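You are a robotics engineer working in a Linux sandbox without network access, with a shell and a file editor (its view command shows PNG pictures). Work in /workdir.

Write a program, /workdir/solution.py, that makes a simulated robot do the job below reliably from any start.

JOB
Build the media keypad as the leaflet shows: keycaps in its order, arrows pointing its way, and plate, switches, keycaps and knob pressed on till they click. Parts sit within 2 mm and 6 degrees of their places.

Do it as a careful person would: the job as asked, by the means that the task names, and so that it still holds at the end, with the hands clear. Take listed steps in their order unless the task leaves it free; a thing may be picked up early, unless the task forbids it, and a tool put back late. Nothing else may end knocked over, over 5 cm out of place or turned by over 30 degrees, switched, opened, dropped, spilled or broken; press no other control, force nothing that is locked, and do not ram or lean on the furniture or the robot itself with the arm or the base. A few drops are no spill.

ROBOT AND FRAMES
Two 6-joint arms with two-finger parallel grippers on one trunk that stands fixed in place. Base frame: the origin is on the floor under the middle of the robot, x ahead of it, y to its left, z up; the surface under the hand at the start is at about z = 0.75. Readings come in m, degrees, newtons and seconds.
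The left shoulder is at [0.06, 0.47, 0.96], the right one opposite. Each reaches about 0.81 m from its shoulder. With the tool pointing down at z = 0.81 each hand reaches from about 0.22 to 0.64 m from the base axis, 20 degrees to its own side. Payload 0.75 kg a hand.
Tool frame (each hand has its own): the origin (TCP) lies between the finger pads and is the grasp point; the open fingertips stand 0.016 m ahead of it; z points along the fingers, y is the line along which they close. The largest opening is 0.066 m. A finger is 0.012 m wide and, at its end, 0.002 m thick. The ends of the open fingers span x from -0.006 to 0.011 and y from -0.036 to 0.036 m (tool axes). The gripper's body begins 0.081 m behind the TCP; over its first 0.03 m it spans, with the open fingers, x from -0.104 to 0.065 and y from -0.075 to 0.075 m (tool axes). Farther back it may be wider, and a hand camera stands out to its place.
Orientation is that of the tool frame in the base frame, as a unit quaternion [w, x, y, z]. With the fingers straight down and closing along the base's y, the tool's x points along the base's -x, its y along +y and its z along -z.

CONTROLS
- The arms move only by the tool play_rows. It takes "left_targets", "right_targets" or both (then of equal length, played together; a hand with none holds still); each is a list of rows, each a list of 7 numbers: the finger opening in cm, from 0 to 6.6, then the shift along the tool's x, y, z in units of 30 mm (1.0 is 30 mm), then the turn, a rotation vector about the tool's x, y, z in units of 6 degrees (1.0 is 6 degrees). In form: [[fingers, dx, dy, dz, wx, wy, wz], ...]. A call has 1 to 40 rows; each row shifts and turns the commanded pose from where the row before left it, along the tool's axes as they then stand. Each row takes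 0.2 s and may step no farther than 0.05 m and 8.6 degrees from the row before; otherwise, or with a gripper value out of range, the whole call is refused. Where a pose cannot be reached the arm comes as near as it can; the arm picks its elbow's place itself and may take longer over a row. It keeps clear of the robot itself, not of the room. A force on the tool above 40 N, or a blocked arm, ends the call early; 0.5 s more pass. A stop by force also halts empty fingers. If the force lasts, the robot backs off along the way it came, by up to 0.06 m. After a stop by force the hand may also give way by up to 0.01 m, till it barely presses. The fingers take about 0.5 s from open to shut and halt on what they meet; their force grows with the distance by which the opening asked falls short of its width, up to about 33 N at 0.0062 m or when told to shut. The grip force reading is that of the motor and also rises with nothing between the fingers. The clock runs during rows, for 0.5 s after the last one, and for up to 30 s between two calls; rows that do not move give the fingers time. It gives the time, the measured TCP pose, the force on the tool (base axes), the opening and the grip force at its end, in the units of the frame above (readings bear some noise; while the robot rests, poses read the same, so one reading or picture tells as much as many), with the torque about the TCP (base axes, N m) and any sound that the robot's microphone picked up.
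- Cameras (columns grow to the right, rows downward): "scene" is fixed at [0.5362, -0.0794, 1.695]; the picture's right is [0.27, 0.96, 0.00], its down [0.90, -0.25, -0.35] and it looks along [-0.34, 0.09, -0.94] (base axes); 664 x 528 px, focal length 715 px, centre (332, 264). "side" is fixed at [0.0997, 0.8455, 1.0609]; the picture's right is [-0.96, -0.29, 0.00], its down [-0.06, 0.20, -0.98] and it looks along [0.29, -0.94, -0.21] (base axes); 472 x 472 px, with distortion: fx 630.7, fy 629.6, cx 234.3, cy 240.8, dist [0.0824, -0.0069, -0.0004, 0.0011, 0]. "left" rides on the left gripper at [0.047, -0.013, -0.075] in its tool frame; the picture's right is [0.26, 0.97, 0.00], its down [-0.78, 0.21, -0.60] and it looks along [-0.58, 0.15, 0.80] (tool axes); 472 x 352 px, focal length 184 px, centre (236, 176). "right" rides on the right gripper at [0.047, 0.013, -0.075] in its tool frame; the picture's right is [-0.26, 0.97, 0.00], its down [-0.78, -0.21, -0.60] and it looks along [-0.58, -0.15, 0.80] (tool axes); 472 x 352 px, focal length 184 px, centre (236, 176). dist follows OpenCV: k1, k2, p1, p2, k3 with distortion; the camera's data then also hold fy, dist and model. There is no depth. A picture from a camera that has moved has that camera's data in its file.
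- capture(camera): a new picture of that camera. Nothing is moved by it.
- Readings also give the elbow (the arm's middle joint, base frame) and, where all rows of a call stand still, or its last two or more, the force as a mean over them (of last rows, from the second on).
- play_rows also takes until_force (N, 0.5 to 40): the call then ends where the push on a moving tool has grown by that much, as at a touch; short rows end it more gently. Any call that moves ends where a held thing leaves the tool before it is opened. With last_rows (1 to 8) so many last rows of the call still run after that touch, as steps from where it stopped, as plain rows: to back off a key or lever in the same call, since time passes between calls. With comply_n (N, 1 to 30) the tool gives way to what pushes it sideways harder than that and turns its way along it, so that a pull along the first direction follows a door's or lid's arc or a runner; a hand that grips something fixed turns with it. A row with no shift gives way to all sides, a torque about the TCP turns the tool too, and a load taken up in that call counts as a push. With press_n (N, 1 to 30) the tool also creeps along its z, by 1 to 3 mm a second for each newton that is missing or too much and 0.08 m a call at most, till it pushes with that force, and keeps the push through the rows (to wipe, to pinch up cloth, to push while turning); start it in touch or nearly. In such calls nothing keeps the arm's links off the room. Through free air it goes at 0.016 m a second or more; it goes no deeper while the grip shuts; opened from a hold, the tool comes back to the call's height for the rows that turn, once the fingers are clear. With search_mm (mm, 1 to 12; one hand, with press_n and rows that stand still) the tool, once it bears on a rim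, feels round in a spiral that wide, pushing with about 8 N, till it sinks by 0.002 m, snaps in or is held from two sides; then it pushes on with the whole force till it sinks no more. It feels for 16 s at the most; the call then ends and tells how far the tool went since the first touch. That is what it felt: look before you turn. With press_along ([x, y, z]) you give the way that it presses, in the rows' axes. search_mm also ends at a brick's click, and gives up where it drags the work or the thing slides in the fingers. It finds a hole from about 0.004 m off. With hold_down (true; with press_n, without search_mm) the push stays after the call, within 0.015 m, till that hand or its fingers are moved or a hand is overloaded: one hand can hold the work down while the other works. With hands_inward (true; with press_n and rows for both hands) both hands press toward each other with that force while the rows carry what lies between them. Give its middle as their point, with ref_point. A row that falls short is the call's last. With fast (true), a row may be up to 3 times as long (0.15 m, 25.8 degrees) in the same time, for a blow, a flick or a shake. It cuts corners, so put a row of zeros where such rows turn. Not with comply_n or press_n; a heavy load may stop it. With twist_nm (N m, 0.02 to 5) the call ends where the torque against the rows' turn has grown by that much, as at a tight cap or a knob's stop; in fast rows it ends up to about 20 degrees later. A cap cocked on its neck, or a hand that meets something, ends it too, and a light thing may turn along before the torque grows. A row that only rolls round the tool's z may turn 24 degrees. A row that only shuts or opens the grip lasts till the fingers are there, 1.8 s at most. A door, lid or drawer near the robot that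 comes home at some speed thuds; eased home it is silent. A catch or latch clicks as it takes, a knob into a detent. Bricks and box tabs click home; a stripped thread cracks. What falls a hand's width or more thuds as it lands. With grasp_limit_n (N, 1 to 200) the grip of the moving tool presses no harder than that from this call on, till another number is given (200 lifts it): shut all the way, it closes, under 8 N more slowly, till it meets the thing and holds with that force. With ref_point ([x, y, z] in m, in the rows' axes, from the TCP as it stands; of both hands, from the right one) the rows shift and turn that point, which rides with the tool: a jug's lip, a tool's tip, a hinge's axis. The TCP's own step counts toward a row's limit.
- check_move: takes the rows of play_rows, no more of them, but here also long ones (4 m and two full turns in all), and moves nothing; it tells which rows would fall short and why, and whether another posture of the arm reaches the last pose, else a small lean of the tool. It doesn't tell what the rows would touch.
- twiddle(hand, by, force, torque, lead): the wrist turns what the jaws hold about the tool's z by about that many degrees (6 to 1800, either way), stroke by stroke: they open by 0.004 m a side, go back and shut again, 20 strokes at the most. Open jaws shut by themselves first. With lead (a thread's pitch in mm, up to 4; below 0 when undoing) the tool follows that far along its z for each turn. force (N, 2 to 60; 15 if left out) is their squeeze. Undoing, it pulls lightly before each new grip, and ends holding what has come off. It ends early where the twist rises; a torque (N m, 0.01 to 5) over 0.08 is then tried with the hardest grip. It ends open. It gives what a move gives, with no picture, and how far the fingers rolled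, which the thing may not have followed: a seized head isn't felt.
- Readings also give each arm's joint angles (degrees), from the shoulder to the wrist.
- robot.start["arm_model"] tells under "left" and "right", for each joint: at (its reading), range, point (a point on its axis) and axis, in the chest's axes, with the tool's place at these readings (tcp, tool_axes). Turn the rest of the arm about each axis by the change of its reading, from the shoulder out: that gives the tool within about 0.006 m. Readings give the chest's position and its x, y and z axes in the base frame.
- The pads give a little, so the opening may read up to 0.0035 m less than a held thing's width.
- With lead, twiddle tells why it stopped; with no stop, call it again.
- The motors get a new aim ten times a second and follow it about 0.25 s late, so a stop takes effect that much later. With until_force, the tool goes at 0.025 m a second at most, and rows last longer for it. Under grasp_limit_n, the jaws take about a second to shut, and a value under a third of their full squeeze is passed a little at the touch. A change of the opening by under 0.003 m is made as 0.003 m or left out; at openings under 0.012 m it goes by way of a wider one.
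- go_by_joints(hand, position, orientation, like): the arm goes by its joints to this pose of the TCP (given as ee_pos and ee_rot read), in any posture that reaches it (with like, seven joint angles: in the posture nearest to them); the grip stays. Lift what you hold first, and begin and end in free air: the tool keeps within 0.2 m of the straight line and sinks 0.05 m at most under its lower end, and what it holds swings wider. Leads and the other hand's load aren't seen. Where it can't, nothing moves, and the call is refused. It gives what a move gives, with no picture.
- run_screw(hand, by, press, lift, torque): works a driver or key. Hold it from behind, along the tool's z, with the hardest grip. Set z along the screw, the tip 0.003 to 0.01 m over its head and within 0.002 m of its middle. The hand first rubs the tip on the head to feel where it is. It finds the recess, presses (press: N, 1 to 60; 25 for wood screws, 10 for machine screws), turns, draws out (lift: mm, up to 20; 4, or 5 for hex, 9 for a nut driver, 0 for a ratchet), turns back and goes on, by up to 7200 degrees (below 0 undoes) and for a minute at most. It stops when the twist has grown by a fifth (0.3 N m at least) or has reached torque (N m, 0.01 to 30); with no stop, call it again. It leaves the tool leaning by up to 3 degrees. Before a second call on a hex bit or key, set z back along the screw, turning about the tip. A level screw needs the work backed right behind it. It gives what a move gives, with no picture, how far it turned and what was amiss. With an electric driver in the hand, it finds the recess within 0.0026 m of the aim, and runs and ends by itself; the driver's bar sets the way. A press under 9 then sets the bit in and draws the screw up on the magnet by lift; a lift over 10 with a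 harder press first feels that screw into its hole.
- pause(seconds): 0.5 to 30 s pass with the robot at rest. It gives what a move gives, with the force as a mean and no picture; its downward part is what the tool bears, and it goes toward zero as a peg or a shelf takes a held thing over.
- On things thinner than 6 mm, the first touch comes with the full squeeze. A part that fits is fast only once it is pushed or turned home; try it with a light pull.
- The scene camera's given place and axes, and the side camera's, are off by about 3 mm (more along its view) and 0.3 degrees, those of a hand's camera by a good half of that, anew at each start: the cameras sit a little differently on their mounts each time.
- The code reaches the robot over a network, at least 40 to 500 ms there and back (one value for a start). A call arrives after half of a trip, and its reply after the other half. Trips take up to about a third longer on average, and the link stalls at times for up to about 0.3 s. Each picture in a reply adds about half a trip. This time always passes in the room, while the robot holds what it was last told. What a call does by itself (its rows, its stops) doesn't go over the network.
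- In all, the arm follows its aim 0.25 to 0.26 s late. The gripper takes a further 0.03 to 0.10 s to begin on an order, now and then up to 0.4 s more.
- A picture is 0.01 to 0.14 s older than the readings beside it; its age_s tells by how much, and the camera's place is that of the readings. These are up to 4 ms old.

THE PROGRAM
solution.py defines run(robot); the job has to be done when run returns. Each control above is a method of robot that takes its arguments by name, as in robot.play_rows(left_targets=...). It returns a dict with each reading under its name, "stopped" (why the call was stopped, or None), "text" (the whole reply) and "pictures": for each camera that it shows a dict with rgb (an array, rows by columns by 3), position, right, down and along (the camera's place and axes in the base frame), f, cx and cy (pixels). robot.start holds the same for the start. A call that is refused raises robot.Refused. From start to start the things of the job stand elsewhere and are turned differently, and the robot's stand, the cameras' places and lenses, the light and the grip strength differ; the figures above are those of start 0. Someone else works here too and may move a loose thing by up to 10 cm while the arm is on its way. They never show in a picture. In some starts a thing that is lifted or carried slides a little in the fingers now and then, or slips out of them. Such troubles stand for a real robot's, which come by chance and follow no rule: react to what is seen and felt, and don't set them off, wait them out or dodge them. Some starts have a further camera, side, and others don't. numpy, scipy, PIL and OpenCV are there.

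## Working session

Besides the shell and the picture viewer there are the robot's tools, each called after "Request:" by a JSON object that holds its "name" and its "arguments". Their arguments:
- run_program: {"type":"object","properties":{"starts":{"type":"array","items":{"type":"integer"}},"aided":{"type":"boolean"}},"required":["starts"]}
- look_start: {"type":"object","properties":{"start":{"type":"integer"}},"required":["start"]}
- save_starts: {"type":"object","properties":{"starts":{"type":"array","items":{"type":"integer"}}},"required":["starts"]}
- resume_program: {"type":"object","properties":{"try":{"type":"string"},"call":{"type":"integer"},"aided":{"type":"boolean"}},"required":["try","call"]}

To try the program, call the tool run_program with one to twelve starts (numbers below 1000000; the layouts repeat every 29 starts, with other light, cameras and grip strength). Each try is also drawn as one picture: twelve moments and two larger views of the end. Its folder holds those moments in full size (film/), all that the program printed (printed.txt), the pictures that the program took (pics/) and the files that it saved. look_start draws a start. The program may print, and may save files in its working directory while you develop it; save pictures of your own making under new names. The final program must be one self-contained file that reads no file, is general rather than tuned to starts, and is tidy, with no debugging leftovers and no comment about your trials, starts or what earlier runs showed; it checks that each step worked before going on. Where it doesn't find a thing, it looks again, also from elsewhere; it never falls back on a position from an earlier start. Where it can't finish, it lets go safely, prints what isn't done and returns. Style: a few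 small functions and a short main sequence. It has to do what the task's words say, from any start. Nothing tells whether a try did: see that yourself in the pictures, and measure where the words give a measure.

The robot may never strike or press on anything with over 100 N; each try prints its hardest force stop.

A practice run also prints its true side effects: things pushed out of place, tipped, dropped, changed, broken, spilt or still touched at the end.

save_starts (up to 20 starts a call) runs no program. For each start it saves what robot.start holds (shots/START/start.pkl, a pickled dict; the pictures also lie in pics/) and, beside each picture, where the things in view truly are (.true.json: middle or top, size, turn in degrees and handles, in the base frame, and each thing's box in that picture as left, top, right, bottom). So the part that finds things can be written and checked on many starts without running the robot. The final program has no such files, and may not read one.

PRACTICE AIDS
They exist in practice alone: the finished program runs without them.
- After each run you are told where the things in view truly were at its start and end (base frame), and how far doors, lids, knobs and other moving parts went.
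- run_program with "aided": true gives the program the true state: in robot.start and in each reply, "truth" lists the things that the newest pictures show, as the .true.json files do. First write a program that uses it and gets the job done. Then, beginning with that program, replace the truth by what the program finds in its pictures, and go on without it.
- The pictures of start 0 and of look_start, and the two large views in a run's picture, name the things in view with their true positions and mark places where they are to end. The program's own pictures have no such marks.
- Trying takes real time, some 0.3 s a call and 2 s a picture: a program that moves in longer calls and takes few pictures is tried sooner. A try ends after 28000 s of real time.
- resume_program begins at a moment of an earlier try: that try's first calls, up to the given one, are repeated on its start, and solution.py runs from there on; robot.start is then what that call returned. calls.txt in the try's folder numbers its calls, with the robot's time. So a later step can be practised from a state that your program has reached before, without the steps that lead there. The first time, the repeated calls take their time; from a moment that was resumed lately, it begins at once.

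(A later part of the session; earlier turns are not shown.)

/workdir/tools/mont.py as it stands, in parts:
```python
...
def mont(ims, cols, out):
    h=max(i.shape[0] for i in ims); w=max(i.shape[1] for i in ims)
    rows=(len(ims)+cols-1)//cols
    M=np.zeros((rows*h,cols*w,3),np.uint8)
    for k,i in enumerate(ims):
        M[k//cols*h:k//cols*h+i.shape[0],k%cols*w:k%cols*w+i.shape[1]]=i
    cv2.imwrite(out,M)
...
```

View /workdir/tmp/a.png

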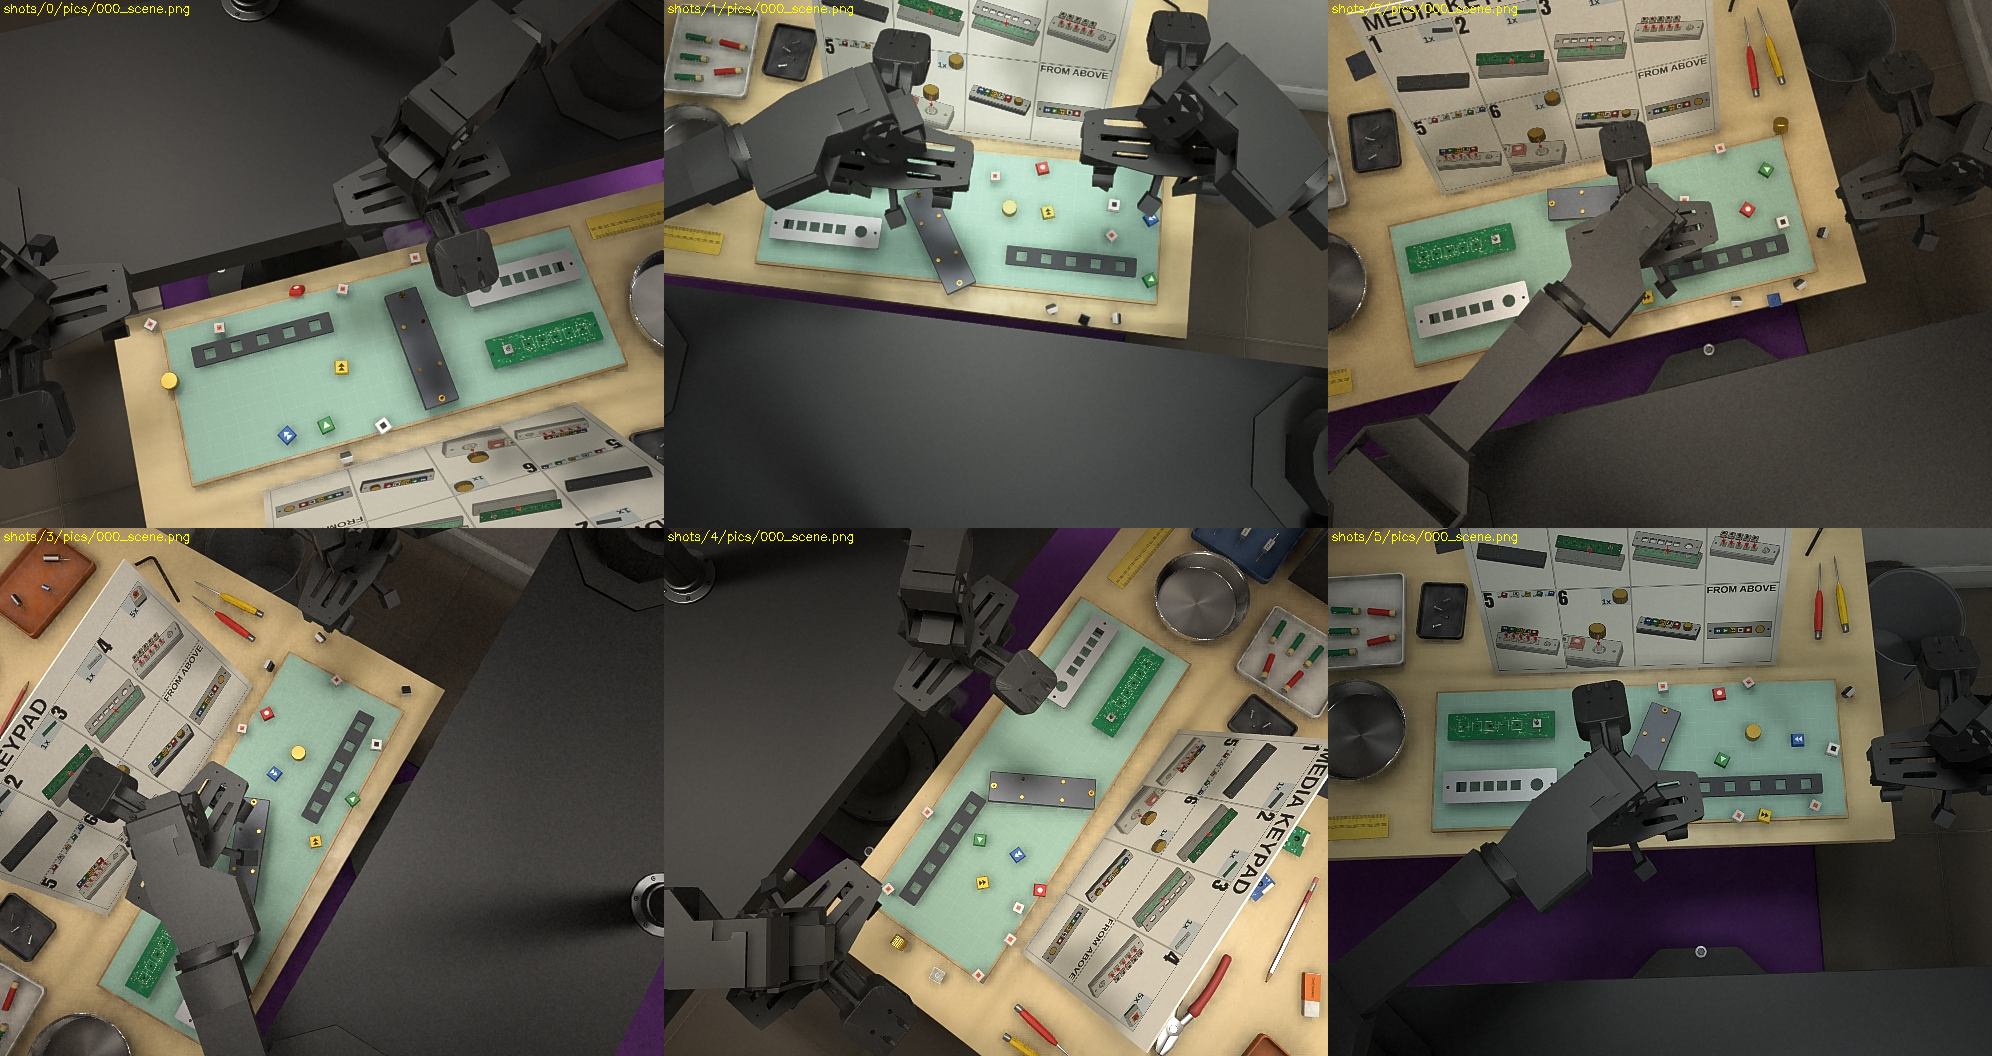

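View /workdir/tmp/c.png

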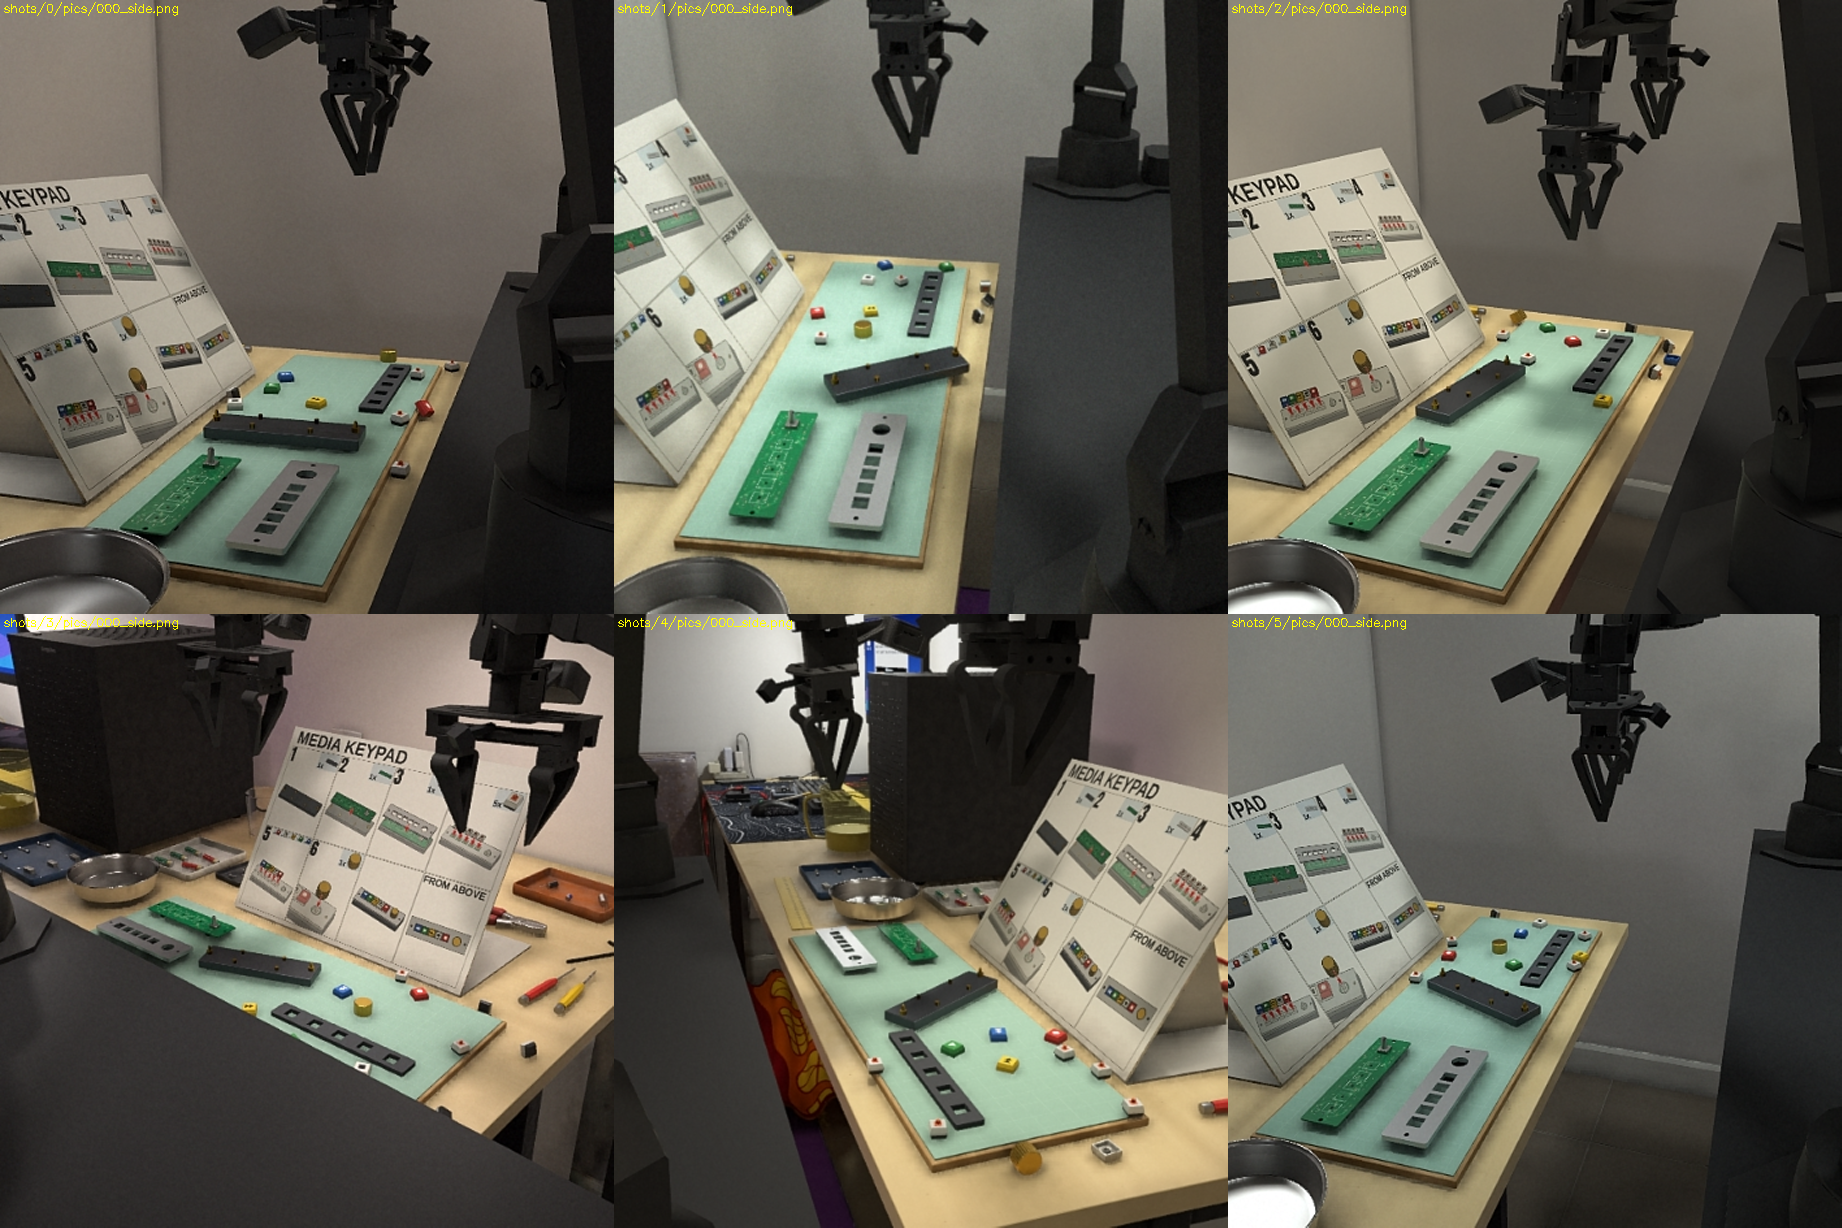

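```bash
cd /workdir; cat > tools/truth.py <<'E'
import json,glob
def things(s):
    out=[]
    for f in sorted(glob.glob(f'/workdir/shots/{s}/pics/*.true.json')):
        for t in json.load(open(f))['things']:
            if not any(o['name']==t['name'] and o['centre']==t['centre'] for o in out): out.append(t)
    return out
E
python3 - <<'E'
import sys; sys.path.insert(0,'tools')
from truth import things
ab={'keypad case':'CASE','keypad circuit board':'PCB','switch plate':'PL','key switch':'sw','keycap':'cap','knurled knob':'knob','project board':'BRD','leaflet':'LF'}
for s in range(31):
    T=things(s)
    T.sort(key=lambda t:list(ab).index(t['name']) if t['name'] in ab else 99)
    print(s, ' | '.join(f"{ab.get(t['name'],t['name'])} {t['centre'][0]*1000:.0f},{t['centre'][1]*1000:.0f},{t['centre'][2]*1000:.0f} y{t['yaw']:.0f}"+(f" T{t['tilt']}" if t['tilt'] else '') for t in T))
E
```

```text
0 CASE 351,94,774 y3 | PCB 385,255,779 y-90 | PL 295,255,771 y-90 | sw 256,-157,768 y-98 | sw 247,16,768 y154 | sw 226,127,757 y175 | sw 223,-247,757 y48 | sw 462,-39,757 y90 T104 | cap 415,-104,765 y30 | cap 416,-53,765 y-170 | cap 349,-14,765 y167 | cap 436,17,765 y20 | cap 229,-44,762 y-109 T46 | knob 309,-234,769 y-143 | BRD 340,60,759 y-90 | LF 568,60,883 y-90
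1 CASE 300,72,774 y-148 | PCB 386,240,779 y-89 | PL 296,238,771 y-89 | sw 407,4,768 y7 | sw 221,-102,757 y-63 T104 | sw 213,-150,757 y74 T146 | sw 338,-176,768 y-44 | sw 219,-195,757 y7 T104 | cap 372,-232,765 y-52 | cap 280,-238,765 y123 | cap 363,-80,765 y19 | cap 386,-176,765 y87 | cap 430,-65,765 y-160 | knob 360,-23,769 y42 | BRD 345,44,759 y-89 | LF 568,60,883 y-90
2 CASE 453,142,774 y-100 | PCB 435,355,779 y-90 | PL 345,355,771 y-90 | sw 491,-40,768 y-176 | sw 272,-104,757 y23 T104 | sw 270,-9,757 y169 T104 | sw 337,-157,757 y146 T104 | sw 428,29,768 y-14 | cap 260,-63,754 y179 T180 | cap 446,-98,765 y44 | cap 305,113,765 y-90 | cap 365,-101,765 y93 | cap 395,-57,765 y43 | knob 506,-137,763 y84 T34 | BRD 390,160,759 y-90 | LF 618,160,883 y-90
3 CASE 339,229,774 y-67 | PCB 374,410,779 y-88 | PL 284,407,771 y-88 | sw 467,-40,757 y-176 T104 | sw 359,-70,768 y-19 | sw 419,-120,757 y163 T104 | sw 256,-113,757 y-57 T146 | sw 445,72,768 y-71 | cap 366,107,765 y-8 | cap 242,80,765 y-108 | cap 258,165,765 y-49 | cap 253,-13,765 y115 | cap 426,31,765 y-123 | knob 350,61,769 y172 | BRD 336,214,759 y-88 | LF 568,210,883 y-90
4 CASE 408,62,774 y32 | PCB 425,269,779 y-88 | PL 335,265,771 y-88 | sw 289,-67,768 y174 | sw 312,-191,768 y168 | sw 481,-100,768 y12 | sw 490,-211,768 y-9 | sw 498,-144,768 y-90 | cap 435,-38,765 y72 | cap 376,-53,765 y-61 | cap 417,-102,765 y46 | cap 443,-247,754 y8 T180 | cap 492,-61,765 y30 | knob 370,-243,760 y1 T90 | BRD 387,72,759 y-88 | LF 618,60,883 y-90
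5 CASE 480,98,774 y157 | PCB 535,305,779 y-90 | PL 445,305,771 y-90 | sw 402,-136,768 y61 | sw 572,-202,757 y43 T104 | sw 391,-28,768 y148 | sw 588,-54,768 y33 | sw 586,71,768 y-84 | cap 500,-120,765 y-90 | cap 474,-10,765 y151 | cap 391,-65,765 y-109 | cap 484,-169,765 y69 | cap 574,-11,765 y-173 | knob 512,-56,769 y2 | BRD 490,110,759 y-90 | precision screwdriver 723,-172,756 y-6
6 CASE 361,129,774 y174 | PCB 385,255,779 y-90 | PL 295,255,771 y-90 | sw 238,-94,768 y-22 | sw 213,-158,757 y-7 T104 | sw 239,18,768 y-154 | sw 437,-187,768 y-46 | sw 262,-198,768 y-73 | cap 387,-221,765 y140 | cap 442,-65,765 y162 | cap 311,-91,765 y66 | cap 303,27,765 y156 | cap 344,29,765 y-78 | knob 407,-44,769 y93 | BRD 340,60,759 y-90 | LF 568,60,883 y-90
7 CASE 435,80,774 y15 | PCB 485,255,779 y-90 | PL 395,255,771 y-90 | sw 483,8,768 y9 | sw 429,-207,768 y143 | sw 476,-167,768 y74 | sw 511,-41,768 y164 | sw 420,-14,768 y117 | cap 560,-99,754 y0 T180 | cap 460,-103,765 y-54 | cap 532,9,765 y21 | cap 497,-265,754 y-58 T180 | cap 343,-85,765 y69 | knob 385,-221,769 y117 | BRD 440,60,759 y-90 | precision screwdriver 673,-222,756 y-6
8 CASE 306,196,774 y-162 | PCB 375,350,779 y-90 | PL 285,351,771 y-90 | sw 406,105,768 y-66 | sw 237,72,768 y155 | sw 323,123,768 y-108 | sw 360,-121,768 y-45 | sw 430,-55,768 y-45 | cap 359,53,765 y158 | cap 228,-92,765 y-178 | cap 370,-6,765 y89 | cap 411,42,765 y180 | cap 272,126,765 y83 | knob 265,-136,769 y34 | BRD 329,156,759 y-90 | precision screwdriver 573,-121,756 y-6
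9 CASE 341,114,774 y-21 | PCB 377,261,779 y-88 | PL 287,258,771 y-88 | sw 245,-11,768 y-48 | sw 348,35,768 y113 | sw 261,-62,768 y54 | sw 319,-64,768 y90 | sw 329,-245,757 y7 | cap 322,-149,765 y-165 | cap 376,-202,765 y-101 | cap 362,-237,761 y22 T45 | cap 433,-220,765 y176 | cap 439,39,765 y-54 | knob 301,5,769 y-46 | precision screwdriver 573,-222,756 y-6 | precision screwdriver 583,-254,756 y3
10 CASE 320,224,774 y-5 | PCB 385,405,779 y-90 | PL 295,405,771 y-90 | sw 205,303,757 y154 T147 | sw 420,113,768 y42 | sw 371,-63,768 y-171 | sw 320,22,768 y154 | sw 412,12,768 y44 | cap 344,107,765 y-144 | cap 299,168,765 y63 | cap 336,-65,765 y21 | cap 209,-53,754 y170 T180 | cap 432,75,765 y110 | knob 353,152,769 y-95 | BRD 340,210,759 y-90 | steel parts dish 380,610,771 y0
11 CASE 395,110,774 y-90 | PCB 385,305,779 y-90 | PL 295,305,771 y-90 | sw 381,1,768 y171 | sw 345,-117,768 y-145 | sw 376,-158,768 y86 | sw 237,-83,768 y12 | sw 280,-198,758 y12 T73 | cap 307,51,765 y-9 | cap 443,20,765 y129 | cap 461,87,754 y-179 T180 | cap 243,72,765 y-136 | cap 328,-174,765 y126 | knob 433,-101,769 y-124 | BRD 340,110,759 y-90 | LF 568,110,883 y-90
12 CASE 445,110,774 y-90 | PCB 435,305,779 y-90 | PL 345,305,771 y-90 | sw 372,-22,768 y-100 | sw 371,-141,768 y45 | sw 446,-178,768 y33 | sw 488,-99,768 y-137 | sw 379,39,768 y-69 | cap 397,74,765 y-73 | cap 511,37,754 y91 T180 | cap 316,-164,765 y-2 | cap 461,1,765 y-90 | cap 310,83,765 y-105 | knob 265,-82,760 y73 T90 | BRD 390,110,759 y-90 | LF 618,110,883 y-90
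13 CASE 391,101,774 y-7 | PCB 435,255,779 y-90 | PL 345,255,771 y-90 | sw 411,-63,768 y-60 | sw 313,-76,769 y-88 T5 | sw 440,-194,768 y46 | sw 362,-22,768 y-172 | sw 304,-152,768 y115 | cap 414,-240,762 y-156 T46 | cap 295,-20,765 y36 | cap 387,-172,765 y69 | cap 300,-109,765 y105 | cap 292,-205,765 y-72 | knob 347,-213,769 y106 | BRD 390,60,759 y-90 | LF 618,60,883 y-90
14 CASE 267,228,774 y89 | PCB 385,405,779 y-90 | PL 295,405,771 y-90 | sw 315,-35,768 y6 | sw 422,7,768 y-104 | sw 459,72,757 y-99 T104 | sw 343,-83,768 y-35 | sw 220,10,758 y115 T73 | cap 286,-114,754 y-90 T180 | cap 313,20,765 y168 | cap 244,-46,765 y-13 | cap 438,-63,765 y152 | cap 379,-77,765 y63 | knob 365,-9,769 y141 | BRD 340,210,759 y-90 | LF 568,210,883 y-90
15 CASE 382,248,774 y168 | PCB 435,405,779 y-90 | PL 345,405,771 y-90 | sw 304,-57,768 y123 | sw 297,87,768 y-36 | sw 514,181,757 y57 T104 | sw 358,-110,757 y10 T104 | sw 358,17,768 y-174 | cap 299,175,765 y139 | cap 491,108,765 y97 | cap 419,118,765 y-67 | cap 418,81,765 y-87 | cap 432,32,765 y171 | knob 461,-66,769 y-177 | BRD 390,210,759 y-90 | precision screwdriver 623,-72,756 y-6
16 CASE 276,177,774 y-105 | PCB 385,355,779 y-90 | PL 295,355,771 y-90 | sw 246,62,768 y28 | sw 360,104,768 y-97 | sw 318,-109,768 y114 | sw 347,-5,768 y-83 | sw 240,16,768 y-35 | cap 334,-57,765 y-163 | cap 238,-36,765 y19 | cap 403,-145,754 y180 | cap 428,79,765 y-66 | cap 381,-33,765 y63 | knob 244,-119,769 y-175 | BRD 340,160,759 y-90 | LF 561,167,883 y-91
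17 CASE 376,121,774 y5 | PCB 423,260,779 y-89 | PL 333,258,771 y-89 | sw 300,-131,768 y-90 | sw 473,32,768 y35 | sw 313,35,768 y-15 | sw 374,-13,768 y18 | sw 319,-215,768 y14 | cap 386,-224,765 y72 | cap 505,-196,754 y-169 | cap 441,-255,754 y-160 T180 | cap 428,25,765 y16 | cap 473,-225,765 y-16 | knob 506,-111,760 y-88 T90 | BRD 382,64,759 y-89 | LF 618,60,883 y-90
18 CASE 279,146,774 y45 | PCB 385,355,779 y-90 | PL 295,355,771 y-90 | sw 292,-113,768 y-111 | sw 460,-4,757 y104 | sw 385,26,768 y-178 | sw 355,-59,768 y-132 | sw 456,-138,757 y136 | cap 413,-71,765 y-136 | cap 437,132,765 y-124 | cap 436,80,765 y-7 | cap 396,-162,754 y-34 T180 | cap 313,-55,765 y1 | knob 250,-101,769 y-112 | LF 568,160,883 y-90 | precision screwdriver 573,-122,756 y-6
19 CASE 444,155,774 y-90 | PCB 435,350,779 y-90 | PL 345,351,771 y-90 | sw 441,46,768 y-146 | sw 458,-102,768 y-37 | sw 341,-191,757 y-1 | sw 302,24,768 y73 | sw 332,-81,770 y-90 | cap 396,43,765 y129 | cap 404,-33,765 y132 | cap 396,86,765 y37 | cap 355,126,765 y-95 | cap 297,-90,765 y-30 | knob 385,-131,769 y67 | BRD 389,155,759 y-90 | LF 618,160,883 y-90
20 CASE 435,246,774 y173 | PCB 485,405,779 y-90 | PL 395,405,771 y-90 | sw 343,50,768 y146 | sw 317,240,757 y-144 T146 | sw 556,-113,758 y-9 T73 | sw 443,184,768 y135 | sw 542,18,768 y161 | cap 327,15,761 y-112 T37 | cap 345,146,765 y174 | cap 414,-81,765 y-25 | cap 312,-44,754 y69 T180 | cap 330,106,762 y47 T47 | knob 484,-71,769 y-107 | BRD 440,210,759 y-90 | precision screwdriver 673,-72,756 y-6
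21 CASE 390,32,774 y139 | PCB 484,207,779 y-90 | PL 394,207,771 y-90 | sw 522,-212,768 y-40 | sw 454,-85,768 y-66 | sw 346,-69,768 y-150 | sw 406,-147,768 y176 | sw 359,-192,768 y-112 | cap 538,-269,765 y-36 | cap 488,-195,765 y-5 | cap 452,-275,765 y-75 | cap 404,-278,765 y106 | cap 532,-170,765 y-12 | knob 425,-209,769 y-148 | BRD 439,12,759 y-90 | LF 668,10,883 y-90
22 CASE 445,110,774 y-90 | PCB 435,305,779 y-90 | PL 345,305,771 y-90 | sw 259,86,757 y-46 T104 | sw 368,65,768 y-63 | sw 414,-157,768 y120 | sw 327,63,768 y-162 | sw 295,-56,768 y-67 | cap 479,-91,765 y96 | cap 287,-208,754 y172 T180 | cap 464,5,765 y-152 | cap 429,-105,765 y-107 | cap 381,-191,762 y50 T47 | knob 302,0,769 y137 | BRD 390,110,759 y-90 | LF 618,110,883 y-90
23 CASE 350,91,774 y28 | PCB 384,261,779 y-90 | PL 294,261,771 y-90 | sw 243,-132,768 y-160 | sw 435,-94,768 y-8 | sw 278,-256,757 y-36 T146 | sw 314,-12,768 y42 | sw 240,-19,768 y85 | cap 423,-148,765 y-9 | cap 249,-54,765 y16 | cap 429,-272,754 y93 | cap 387,-23,765 y-107 | cap 237,-192,765 y-58 | knob 358,-213,769 y105 | BRD 339,66,759 y-90 | precision screwdriver 573,-222,756 y-6
24 CASE 439,120,774 y12 | PCB 491,255,779 y-92 | PL 402,258,771 y-92 | sw 321,103,758 y161 T73 | sw 421,22,768 y-138 | sw 452,-153,768 y88 | sw 408,-26,768 y-38 | sw 349,-60,768 y107 | cap 381,38,765 y-180 | cap 373,-218,765 y102 | cap 404,-263,754 y55 T180 | cap 487,-134,765 y112 | cap 344,-122,765 y-132 | knob 315,-198,760 y85 T90 | BRD 439,61,759 y-92 | LF 668,60,883 y-90
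25 CASE 343,120,774 y1 | PCB 374,252,779 y-90 | PL 284,253,771 y-90 | sw 373,-215,768 y79 | sw 385,-100,768 y-179 | sw 305,36,768 y-61 | sw 343,-52,768 y-153 | sw 276,-213,768 y6 | cap 253,36,765 y-142 | cap 430,-259,754 y-172 T180 | cap 412,-182,765 y-8 | cap 415,-50,765 y-129 | cap 325,-263,754 y-114 T180 | knob 428,-102,769 y-146 | BRD 327,57,759 y-90 | LF 568,60,883 y-90
26 CASE 477,254,774 y175 | PCB 535,405,779 y-90 | PL 445,405,771 y-90 | sw 531,-47,768 y80 | sw 542,84,768 y123 | sw 523,-114,757 y145 T146 | sw 503,114,768 y-52 | sw 483,154,768 y-178 | cap 399,4,765 y-127 | cap 521,41,765 y29 | cap 422,167,765 y74 | cap 623,-32,754 y95 T180 | cap 590,92,765 y25 | knob 465,-44,769 y178 | BRD 490,210,759 y-90 | precision screwdriver 723,-72,756 y-6
27 CASE 334,139,774 y-24 | PCB 376,314,779 y-91 | PL 286,315,771 y-91 | sw 242,-86,768 y143 | sw 334,-118,768 y89 | sw 429,-133,768 y72 | sw 396,-54,768 y82 | sw 397,-211,757 y-166 T104 | cap 246,-194,754 y122 | cap 298,-141,765 y39 | cap 354,55,765 y150 | cap 312,-1,765 y66 | cap 237,-4,765 y-11 | knob 411,32,769 y47 | BRD 329,120,759 y-91 | LF 564,106,883 y-91
28 CASE 445,210,774 y-90 | PCB 435,405,779 y-90 | PL 345,405,771 y-90 | sw 300,111,768 y109 | sw 266,-18,757 y148 | sw 455,1,768 y-61 | sw 392,159,768 y-14 | sw 292,35,768 y9 | cap 483,-55,765 y-93 | cap 510,16,754 y-13 T180 | cap 370,118,765 y114 | cap 494,79,765 y-133 | cap 339,156,765 y82 | knob 396,-68,769 y-27 | BRD 390,210,759 y-90 | LF 618,210,883 y-90
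29 CASE 351,94,774 y3 | PCB 385,255,779 y-90 | PL 295,255,771 y-90 | sw 256,-157,768 y-98 | sw 247,16,768 y154 | sw 226,127,757 y175 | sw 223,-247,757 y48 | sw 462,-39,757 y90 T104 | cap 415,-104,765 y30 | cap 416,-53,765 y-170 | cap 349,-14,765 y167 | cap 436,17,765 y20 | cap 229,-44,762 y-109 T46 | knob 309,-234,769 y-143 | BRD 340,60,759 y-90 | LF 568,60,883 y-90
30 CASE 300,72,774 y-148 | PCB 386,240,779 y-89 | PL 296,238,771 y-89 | sw 407,4,768 y7 | sw 221,-102,757 y-63 T104 | sw 213,-150,757 y74 T146 | sw 338,-176,768 y-44 | sw 219,-195,757 y7 T104 | cap 372,-232,765 y-52 | cap 280,-238,765 y123 | cap 363,-80,765 y19 | cap 386,-176,765 y87 | cap 430,-65,765 y-160 | knob 360,-23,769 y42 | BRD 345,44,759 y-89 | LF 568,60,883 y-90
```

```bash
cd /workdir; cat > tools/cam.py <<'E'
import numpy as np, cv2, pickle, json
def load(s): return pickle.load(open(f'/workdir/shots/{s}/start.pkl','rb'))
def proj(p,X):
    X=np.asarray(X,float); d=X-np.array(p['position'])
    z=d@np.array(p['along']); x=d@np.array(p['right'])/z; y=d@np.array(p['down'])/z
    if 'dist' in p:
        k1,k2,p1,p2,k3=p['dist']; r2=x*x+y*y; f=1+k1*r2+k2*r2**2+k3*r2**3
        x,y=x*f+2*p1*x*y+p2*(r2+2*x*x), y*f+p1*(r2+2*y*y)+2*p2*x*y
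    return np.stack([p['cx']+p['f']*x,p['cy']+p.get('fy',p['f'])*y],-1)
def rect(p,O,U,V,w,h,interp=cv2.INTER_CUBIC):
    u,v=np.meshgrid(np.arange(w),np.arange(h))
    X=np.array(O)+u[...,None]*np.array(U)+v[...,None]*np.array(V)
    q=proj(p,X).astype(np.float32)
    return cv2.remap(np.ascontiguousarray(p['rgb'][...,::-1]),q[...,0]-.5,q[...,1]-.5,interp)
def loadpic(f):
    p=json.load(open(f.replace('.png','.json'))); p['rgb']=cv2.imread(f)[...,::-1].copy(); return p
E
python3 - <<'E'
import sys; sys.path.insert(0,'tools')
from cam import *; from truth import things; from mont import mont
ims=[]
for s in range(40):
    d=load(s); p=d['pictures']['scene']
    print(s,p['position'],p['along'],p['f'],p['rgb'].shape,'dist' in p, list(d['pictures']), d['pictures']['left']['f'],d['pictures']['left']['rgb'].shape,'dist' in d['pictures']['left'])
    T=things(s); pcb=[t for t in T if 'circuit' in t['name']][0]['centre']
    x,y=pcb[0]+0.183,pcb[1]-0.195
    up=np.array([.15,0,.26]); up/=np.linalg.norm(up)
    im=rect(p,np.array([x-0.09,y+0.24,0.75])+up*0.2,[0,-.001,0],-up*.001,480,220)
    cv2.putText(im,str(s),(3,12),0,0.5,(0,255,255),1); ims.append(im)
mont(ims[:32],4,'tmp/a.png')
E
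```

```text
0 [ 0.5362 -0.0794  1.695 ] [-0.3362  0.0928 -0.9372] 715.3 (528, 664, 3) False ['scene', 'right', 'left', 'side'] 183.9 (352, 472, 3) False
1 [ 0.0655 -0.036   1.7191] [ 0.2142  0.0276 -0.9764] 668.0 (528, 664, 3) False ['scene', 'right', 'left', 'side'] 183.9 (352, 472, 3) False
2 [0.2125 0.1164 1.7737] [ 0.1441 -0.0355 -0.9889] 712.4 (528, 664, 3) False ['scene', 'right', 'left', 'side'] 183.9 (352, 472, 3) False
3 [0.1877 0.2283 1.7906] [ 0.0821 -0.1393 -0.9868] 677.8 (528, 664, 3) False ['scene', 'right', 'left', 'side'] 183.9 (352, 472, 3) False
4 [ 0.4567 -0.1326  1.7416] [-0.1116  0.1524 -0.982 ] 660.2 (528, 664, 3) False ['scene', 'right', 'left', 'side'] 183.9 (352, 472, 3) False
5 [0.1945 0.0864 1.7667] [ 0.2283 -0.0087 -0.9735] 725.3 (528, 664, 3) False ['scene', 'right', 'left', 'side'] 183.9 (352, 472, 3) False
6 [0.0902 0.0199 1.7499] [ 0.1593 -0.0025 -0.9872] 665.7 (528, 664, 3) False ['scene', 'right', 'left', 'side'] 183.9 (352, 472, 3) False
7 [0.6165 0.13   1.7242] [-0.2555 -0.1315 -0.9578] 725.3 (528, 664, 3) False ['scene', 'right', 'left', 'side'] 183.9 (352, 472, 3) False
8 [-0.0762 -0.3722  1.4833] [ 0.3884  0.5886 -0.709 ] 679.8 (528, 664, 3) False ['scene', 'right', 'left', 'side'] 183.9 (352, 472, 3) False
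9 [ 0.0505 -0.2302  1.7065] [ 0.2632  0.2822 -0.9225] 696.4 (528, 664, 3) False ['scene', 'right', 'left', 'side'] 183.9 (352, 472, 3) False
10 [-0.0401  0.2952  1.6941] [ 0.3218 -0.1048 -0.941 ] 654.6 (528, 664, 3) False ['scene', 'right', 'left', 'side'] 183.9 (352, 472, 3) False
11 [-0.0373  0.1717  1.6938] [ 0.3746 -0.1267 -0.9185] 725.3 (528, 664, 3) False ['scene', 'right', 'left', 'side'] 183.9 (352, 472, 3) False
12 [ 0.6159 -0.0168  1.6786] [-0.3084  0.1434 -0.9404] 725.3 (528, 664, 3) False ['scene', 'right', 'left', 'side'] 183.9 (352, 472, 3) False
13 [0.3619 0.0177 1.7553] [-0.107   0.0234 -0.994 ] 617.4 (528, 664, 3) False ['scene', 'right', 'left', 'side'] 183.9 (352, 472, 3) False
14 [-0.0689  0.2353  1.694 ] [ 0.3698 -0.1001 -0.9237] 725.3 (528, 664, 3) False ['scene', 'right', 'left', 'side'] 183.9 (352, 472, 3) False
15 [-0.0954 -0.3363  1.4227] [ 0.4949  0.5748 -0.6517] 725.3 (528, 664, 3) False ['scene', 'right', 'left', 'side'] 183.9 (352, 472, 3) False
16 [-0.0402 -0.0387  1.7162] [ 0.2799  0.1226 -0.9522] 725.3 (528, 664, 3) False ['scene', 'right', 'left', 'side'] 183.9 (352, 472, 3) False
17 [0.0777 0.0934 1.7501] [ 0.3118 -0.0929 -0.9456] 725.3 (528, 664, 3) False ['scene', 'right', 'left', 'side'] 183.9 (352, 472, 3) False
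18 [-0.0434 -0.0418  1.7103] [ 0.3254  0.141  -0.935 ] 694.9 (528, 664, 3) False ['scene', 'right', 'left', 'side'] 183.9 (352, 472, 3) False
19 [0.5118 0.146  1.7253] [-0.2636 -0.0382 -0.9639] 664.4 (528, 664, 3) False ['scene', 'right', 'left', 'side'] 183.9 (352, 472, 3) False
20 [0.1567 0.0326 1.7778] [ 0.2279  0.1044 -0.9681] 640.6 (528, 664, 3) False ['scene', 'right', 'left', 'side'] 183.9 (352, 472, 3) False
21 [0.6706 0.0812 1.7108] [-0.3438 -0.1299 -0.93  ] 681.0 (528, 664, 3) False ['scene', 'right', 'left', 'side'] 183.9 (352, 472, 3) False
22 [0.1435 0.6904 1.4607] [ 0.1809 -0.672  -0.7181] 656.4 (528, 664, 3) False ['scene', 'right', 'left', 'side'] 183.9 (352, 472, 3) False
23 [ 0.2572 -0.0588  1.798 ] [-0.027   0.0711 -0.9971] 725.3 (528, 664, 3) False ['scene', 'right', 'left', 'side'] 183.9 (352, 472, 3) False
24 [0.1679 0.1134 1.7362] [ 0.1762 -0.1305 -0.9757] 673.8 (528, 664, 3) False ['scene', 'right', 'left', 'side'] 183.9 (352, 472, 3) False
25 [ 0.0705 -0.0416  1.7399] [ 0.265   0.0288 -0.9638] 725.3 (528, 664, 3) False ['scene', 'right', 'left', 'side'] 183.9 (352, 472, 3) False
26 [0.7075 0.2758 1.6988] [-0.3143 -0.1311 -0.9402] 706.7 (528, 664, 3) False ['scene', 'right', 'left', 'side'] 183.9 (352, 472, 3) False
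27 [0.0079 0.1525 1.751 ] [ 0.3012 -0.1248 -0.9454] 725.3 (528, 664, 3) False ['scene', 'right', 'left', 'side'] 183.9 (352, 472, 3) False
28 [0.0691 0.2938 1.7292] [ 0.321  -0.1165 -0.9399] 713.7 (528, 664, 3) False ['scene', 'right', 'left', 'side'] 183.9 (352, 472, 3) False
29 [ 0.719  -0.057   1.5941] [-0.5433  0.0991 -0.8337] 691.1 (528, 664, 3) False ['scene', 'right', 'left', 'side'] 183.9 (352, 472, 3) False
30 [ 0.3677 -0.0064  1.7336] [-0.1576  0.0068 -0.9875] 698.8 (528, 664, 3) False ['scene', 'right', 'left', 'side'] 183.9 (352, 472, 3) False
31 [0.5018 0.0575 1.7518] [-0.1707  0.0313 -0.9848] 721.1 (528, 664, 3) False ['scene', 'right', 'left', 'side'] 183.9 (352, 472, 3) False
32 [0.0407 0.2429 1.7687] [ 0.2779 -0.171  -0.9453] 702.8 (528, 664, 3) False ['scene', 'right', 'left', 'side'] 183.9 (352, 472, 3) False
33 [0.0317 0.1357 1.738 ] [ 0.3546 -0.1221 -0.927 ] 716.0 (528, 664, 3) False ['scene', 'right', 'left', 'side'] 183.9 (352, 472, 3) False
34 [0.1586 0.1824 1.752 ] [ 0.3094 -0.1842 -0.9329] 725.3 (528, 664, 3) False ['scene', 'right', 'left', 'side'] 183.9 (352, 472, 3) False
35 [0.0527 0.0821 1.7426] [ 0.2408 -0.0485 -0.9694] 715.5 (528, 664, 3) False ['scene', 'right', 'left', 'side'] 183.9 (352, 472, 3) False
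36 [0.6284 0.1077 1.723 ] [-0.2764 -0.1053 -0.9553] 725.3 (528, 664, 3) False ['scene', 'right', 'left', 'side'] 183.9 (352, 472, 3) False
37 [0.0906 0.167  1.7339] [ 0.1837 -0.1039 -0.9775] 684.7 (528, 664, 3) False ['scene', 'right', 'left', 'side'] 183.9 (352, 472, 3) False
38 [ 0.1665 -0.0556  1.7649] [ 0.0977  0.0617 -0.9933] 725.3 (528, 664, 3) False ['scene', 'right', 'left', 'side'] 183.9 (352, 472, 3) False
39 [0.3337 0.2048 1.7364] [-0.1361  0.0018 -0.9907] 652.9 (528, 664, 3) False ['scene', 'right', 'left', 'side'] 183.9 (352, 472, 3) False
```

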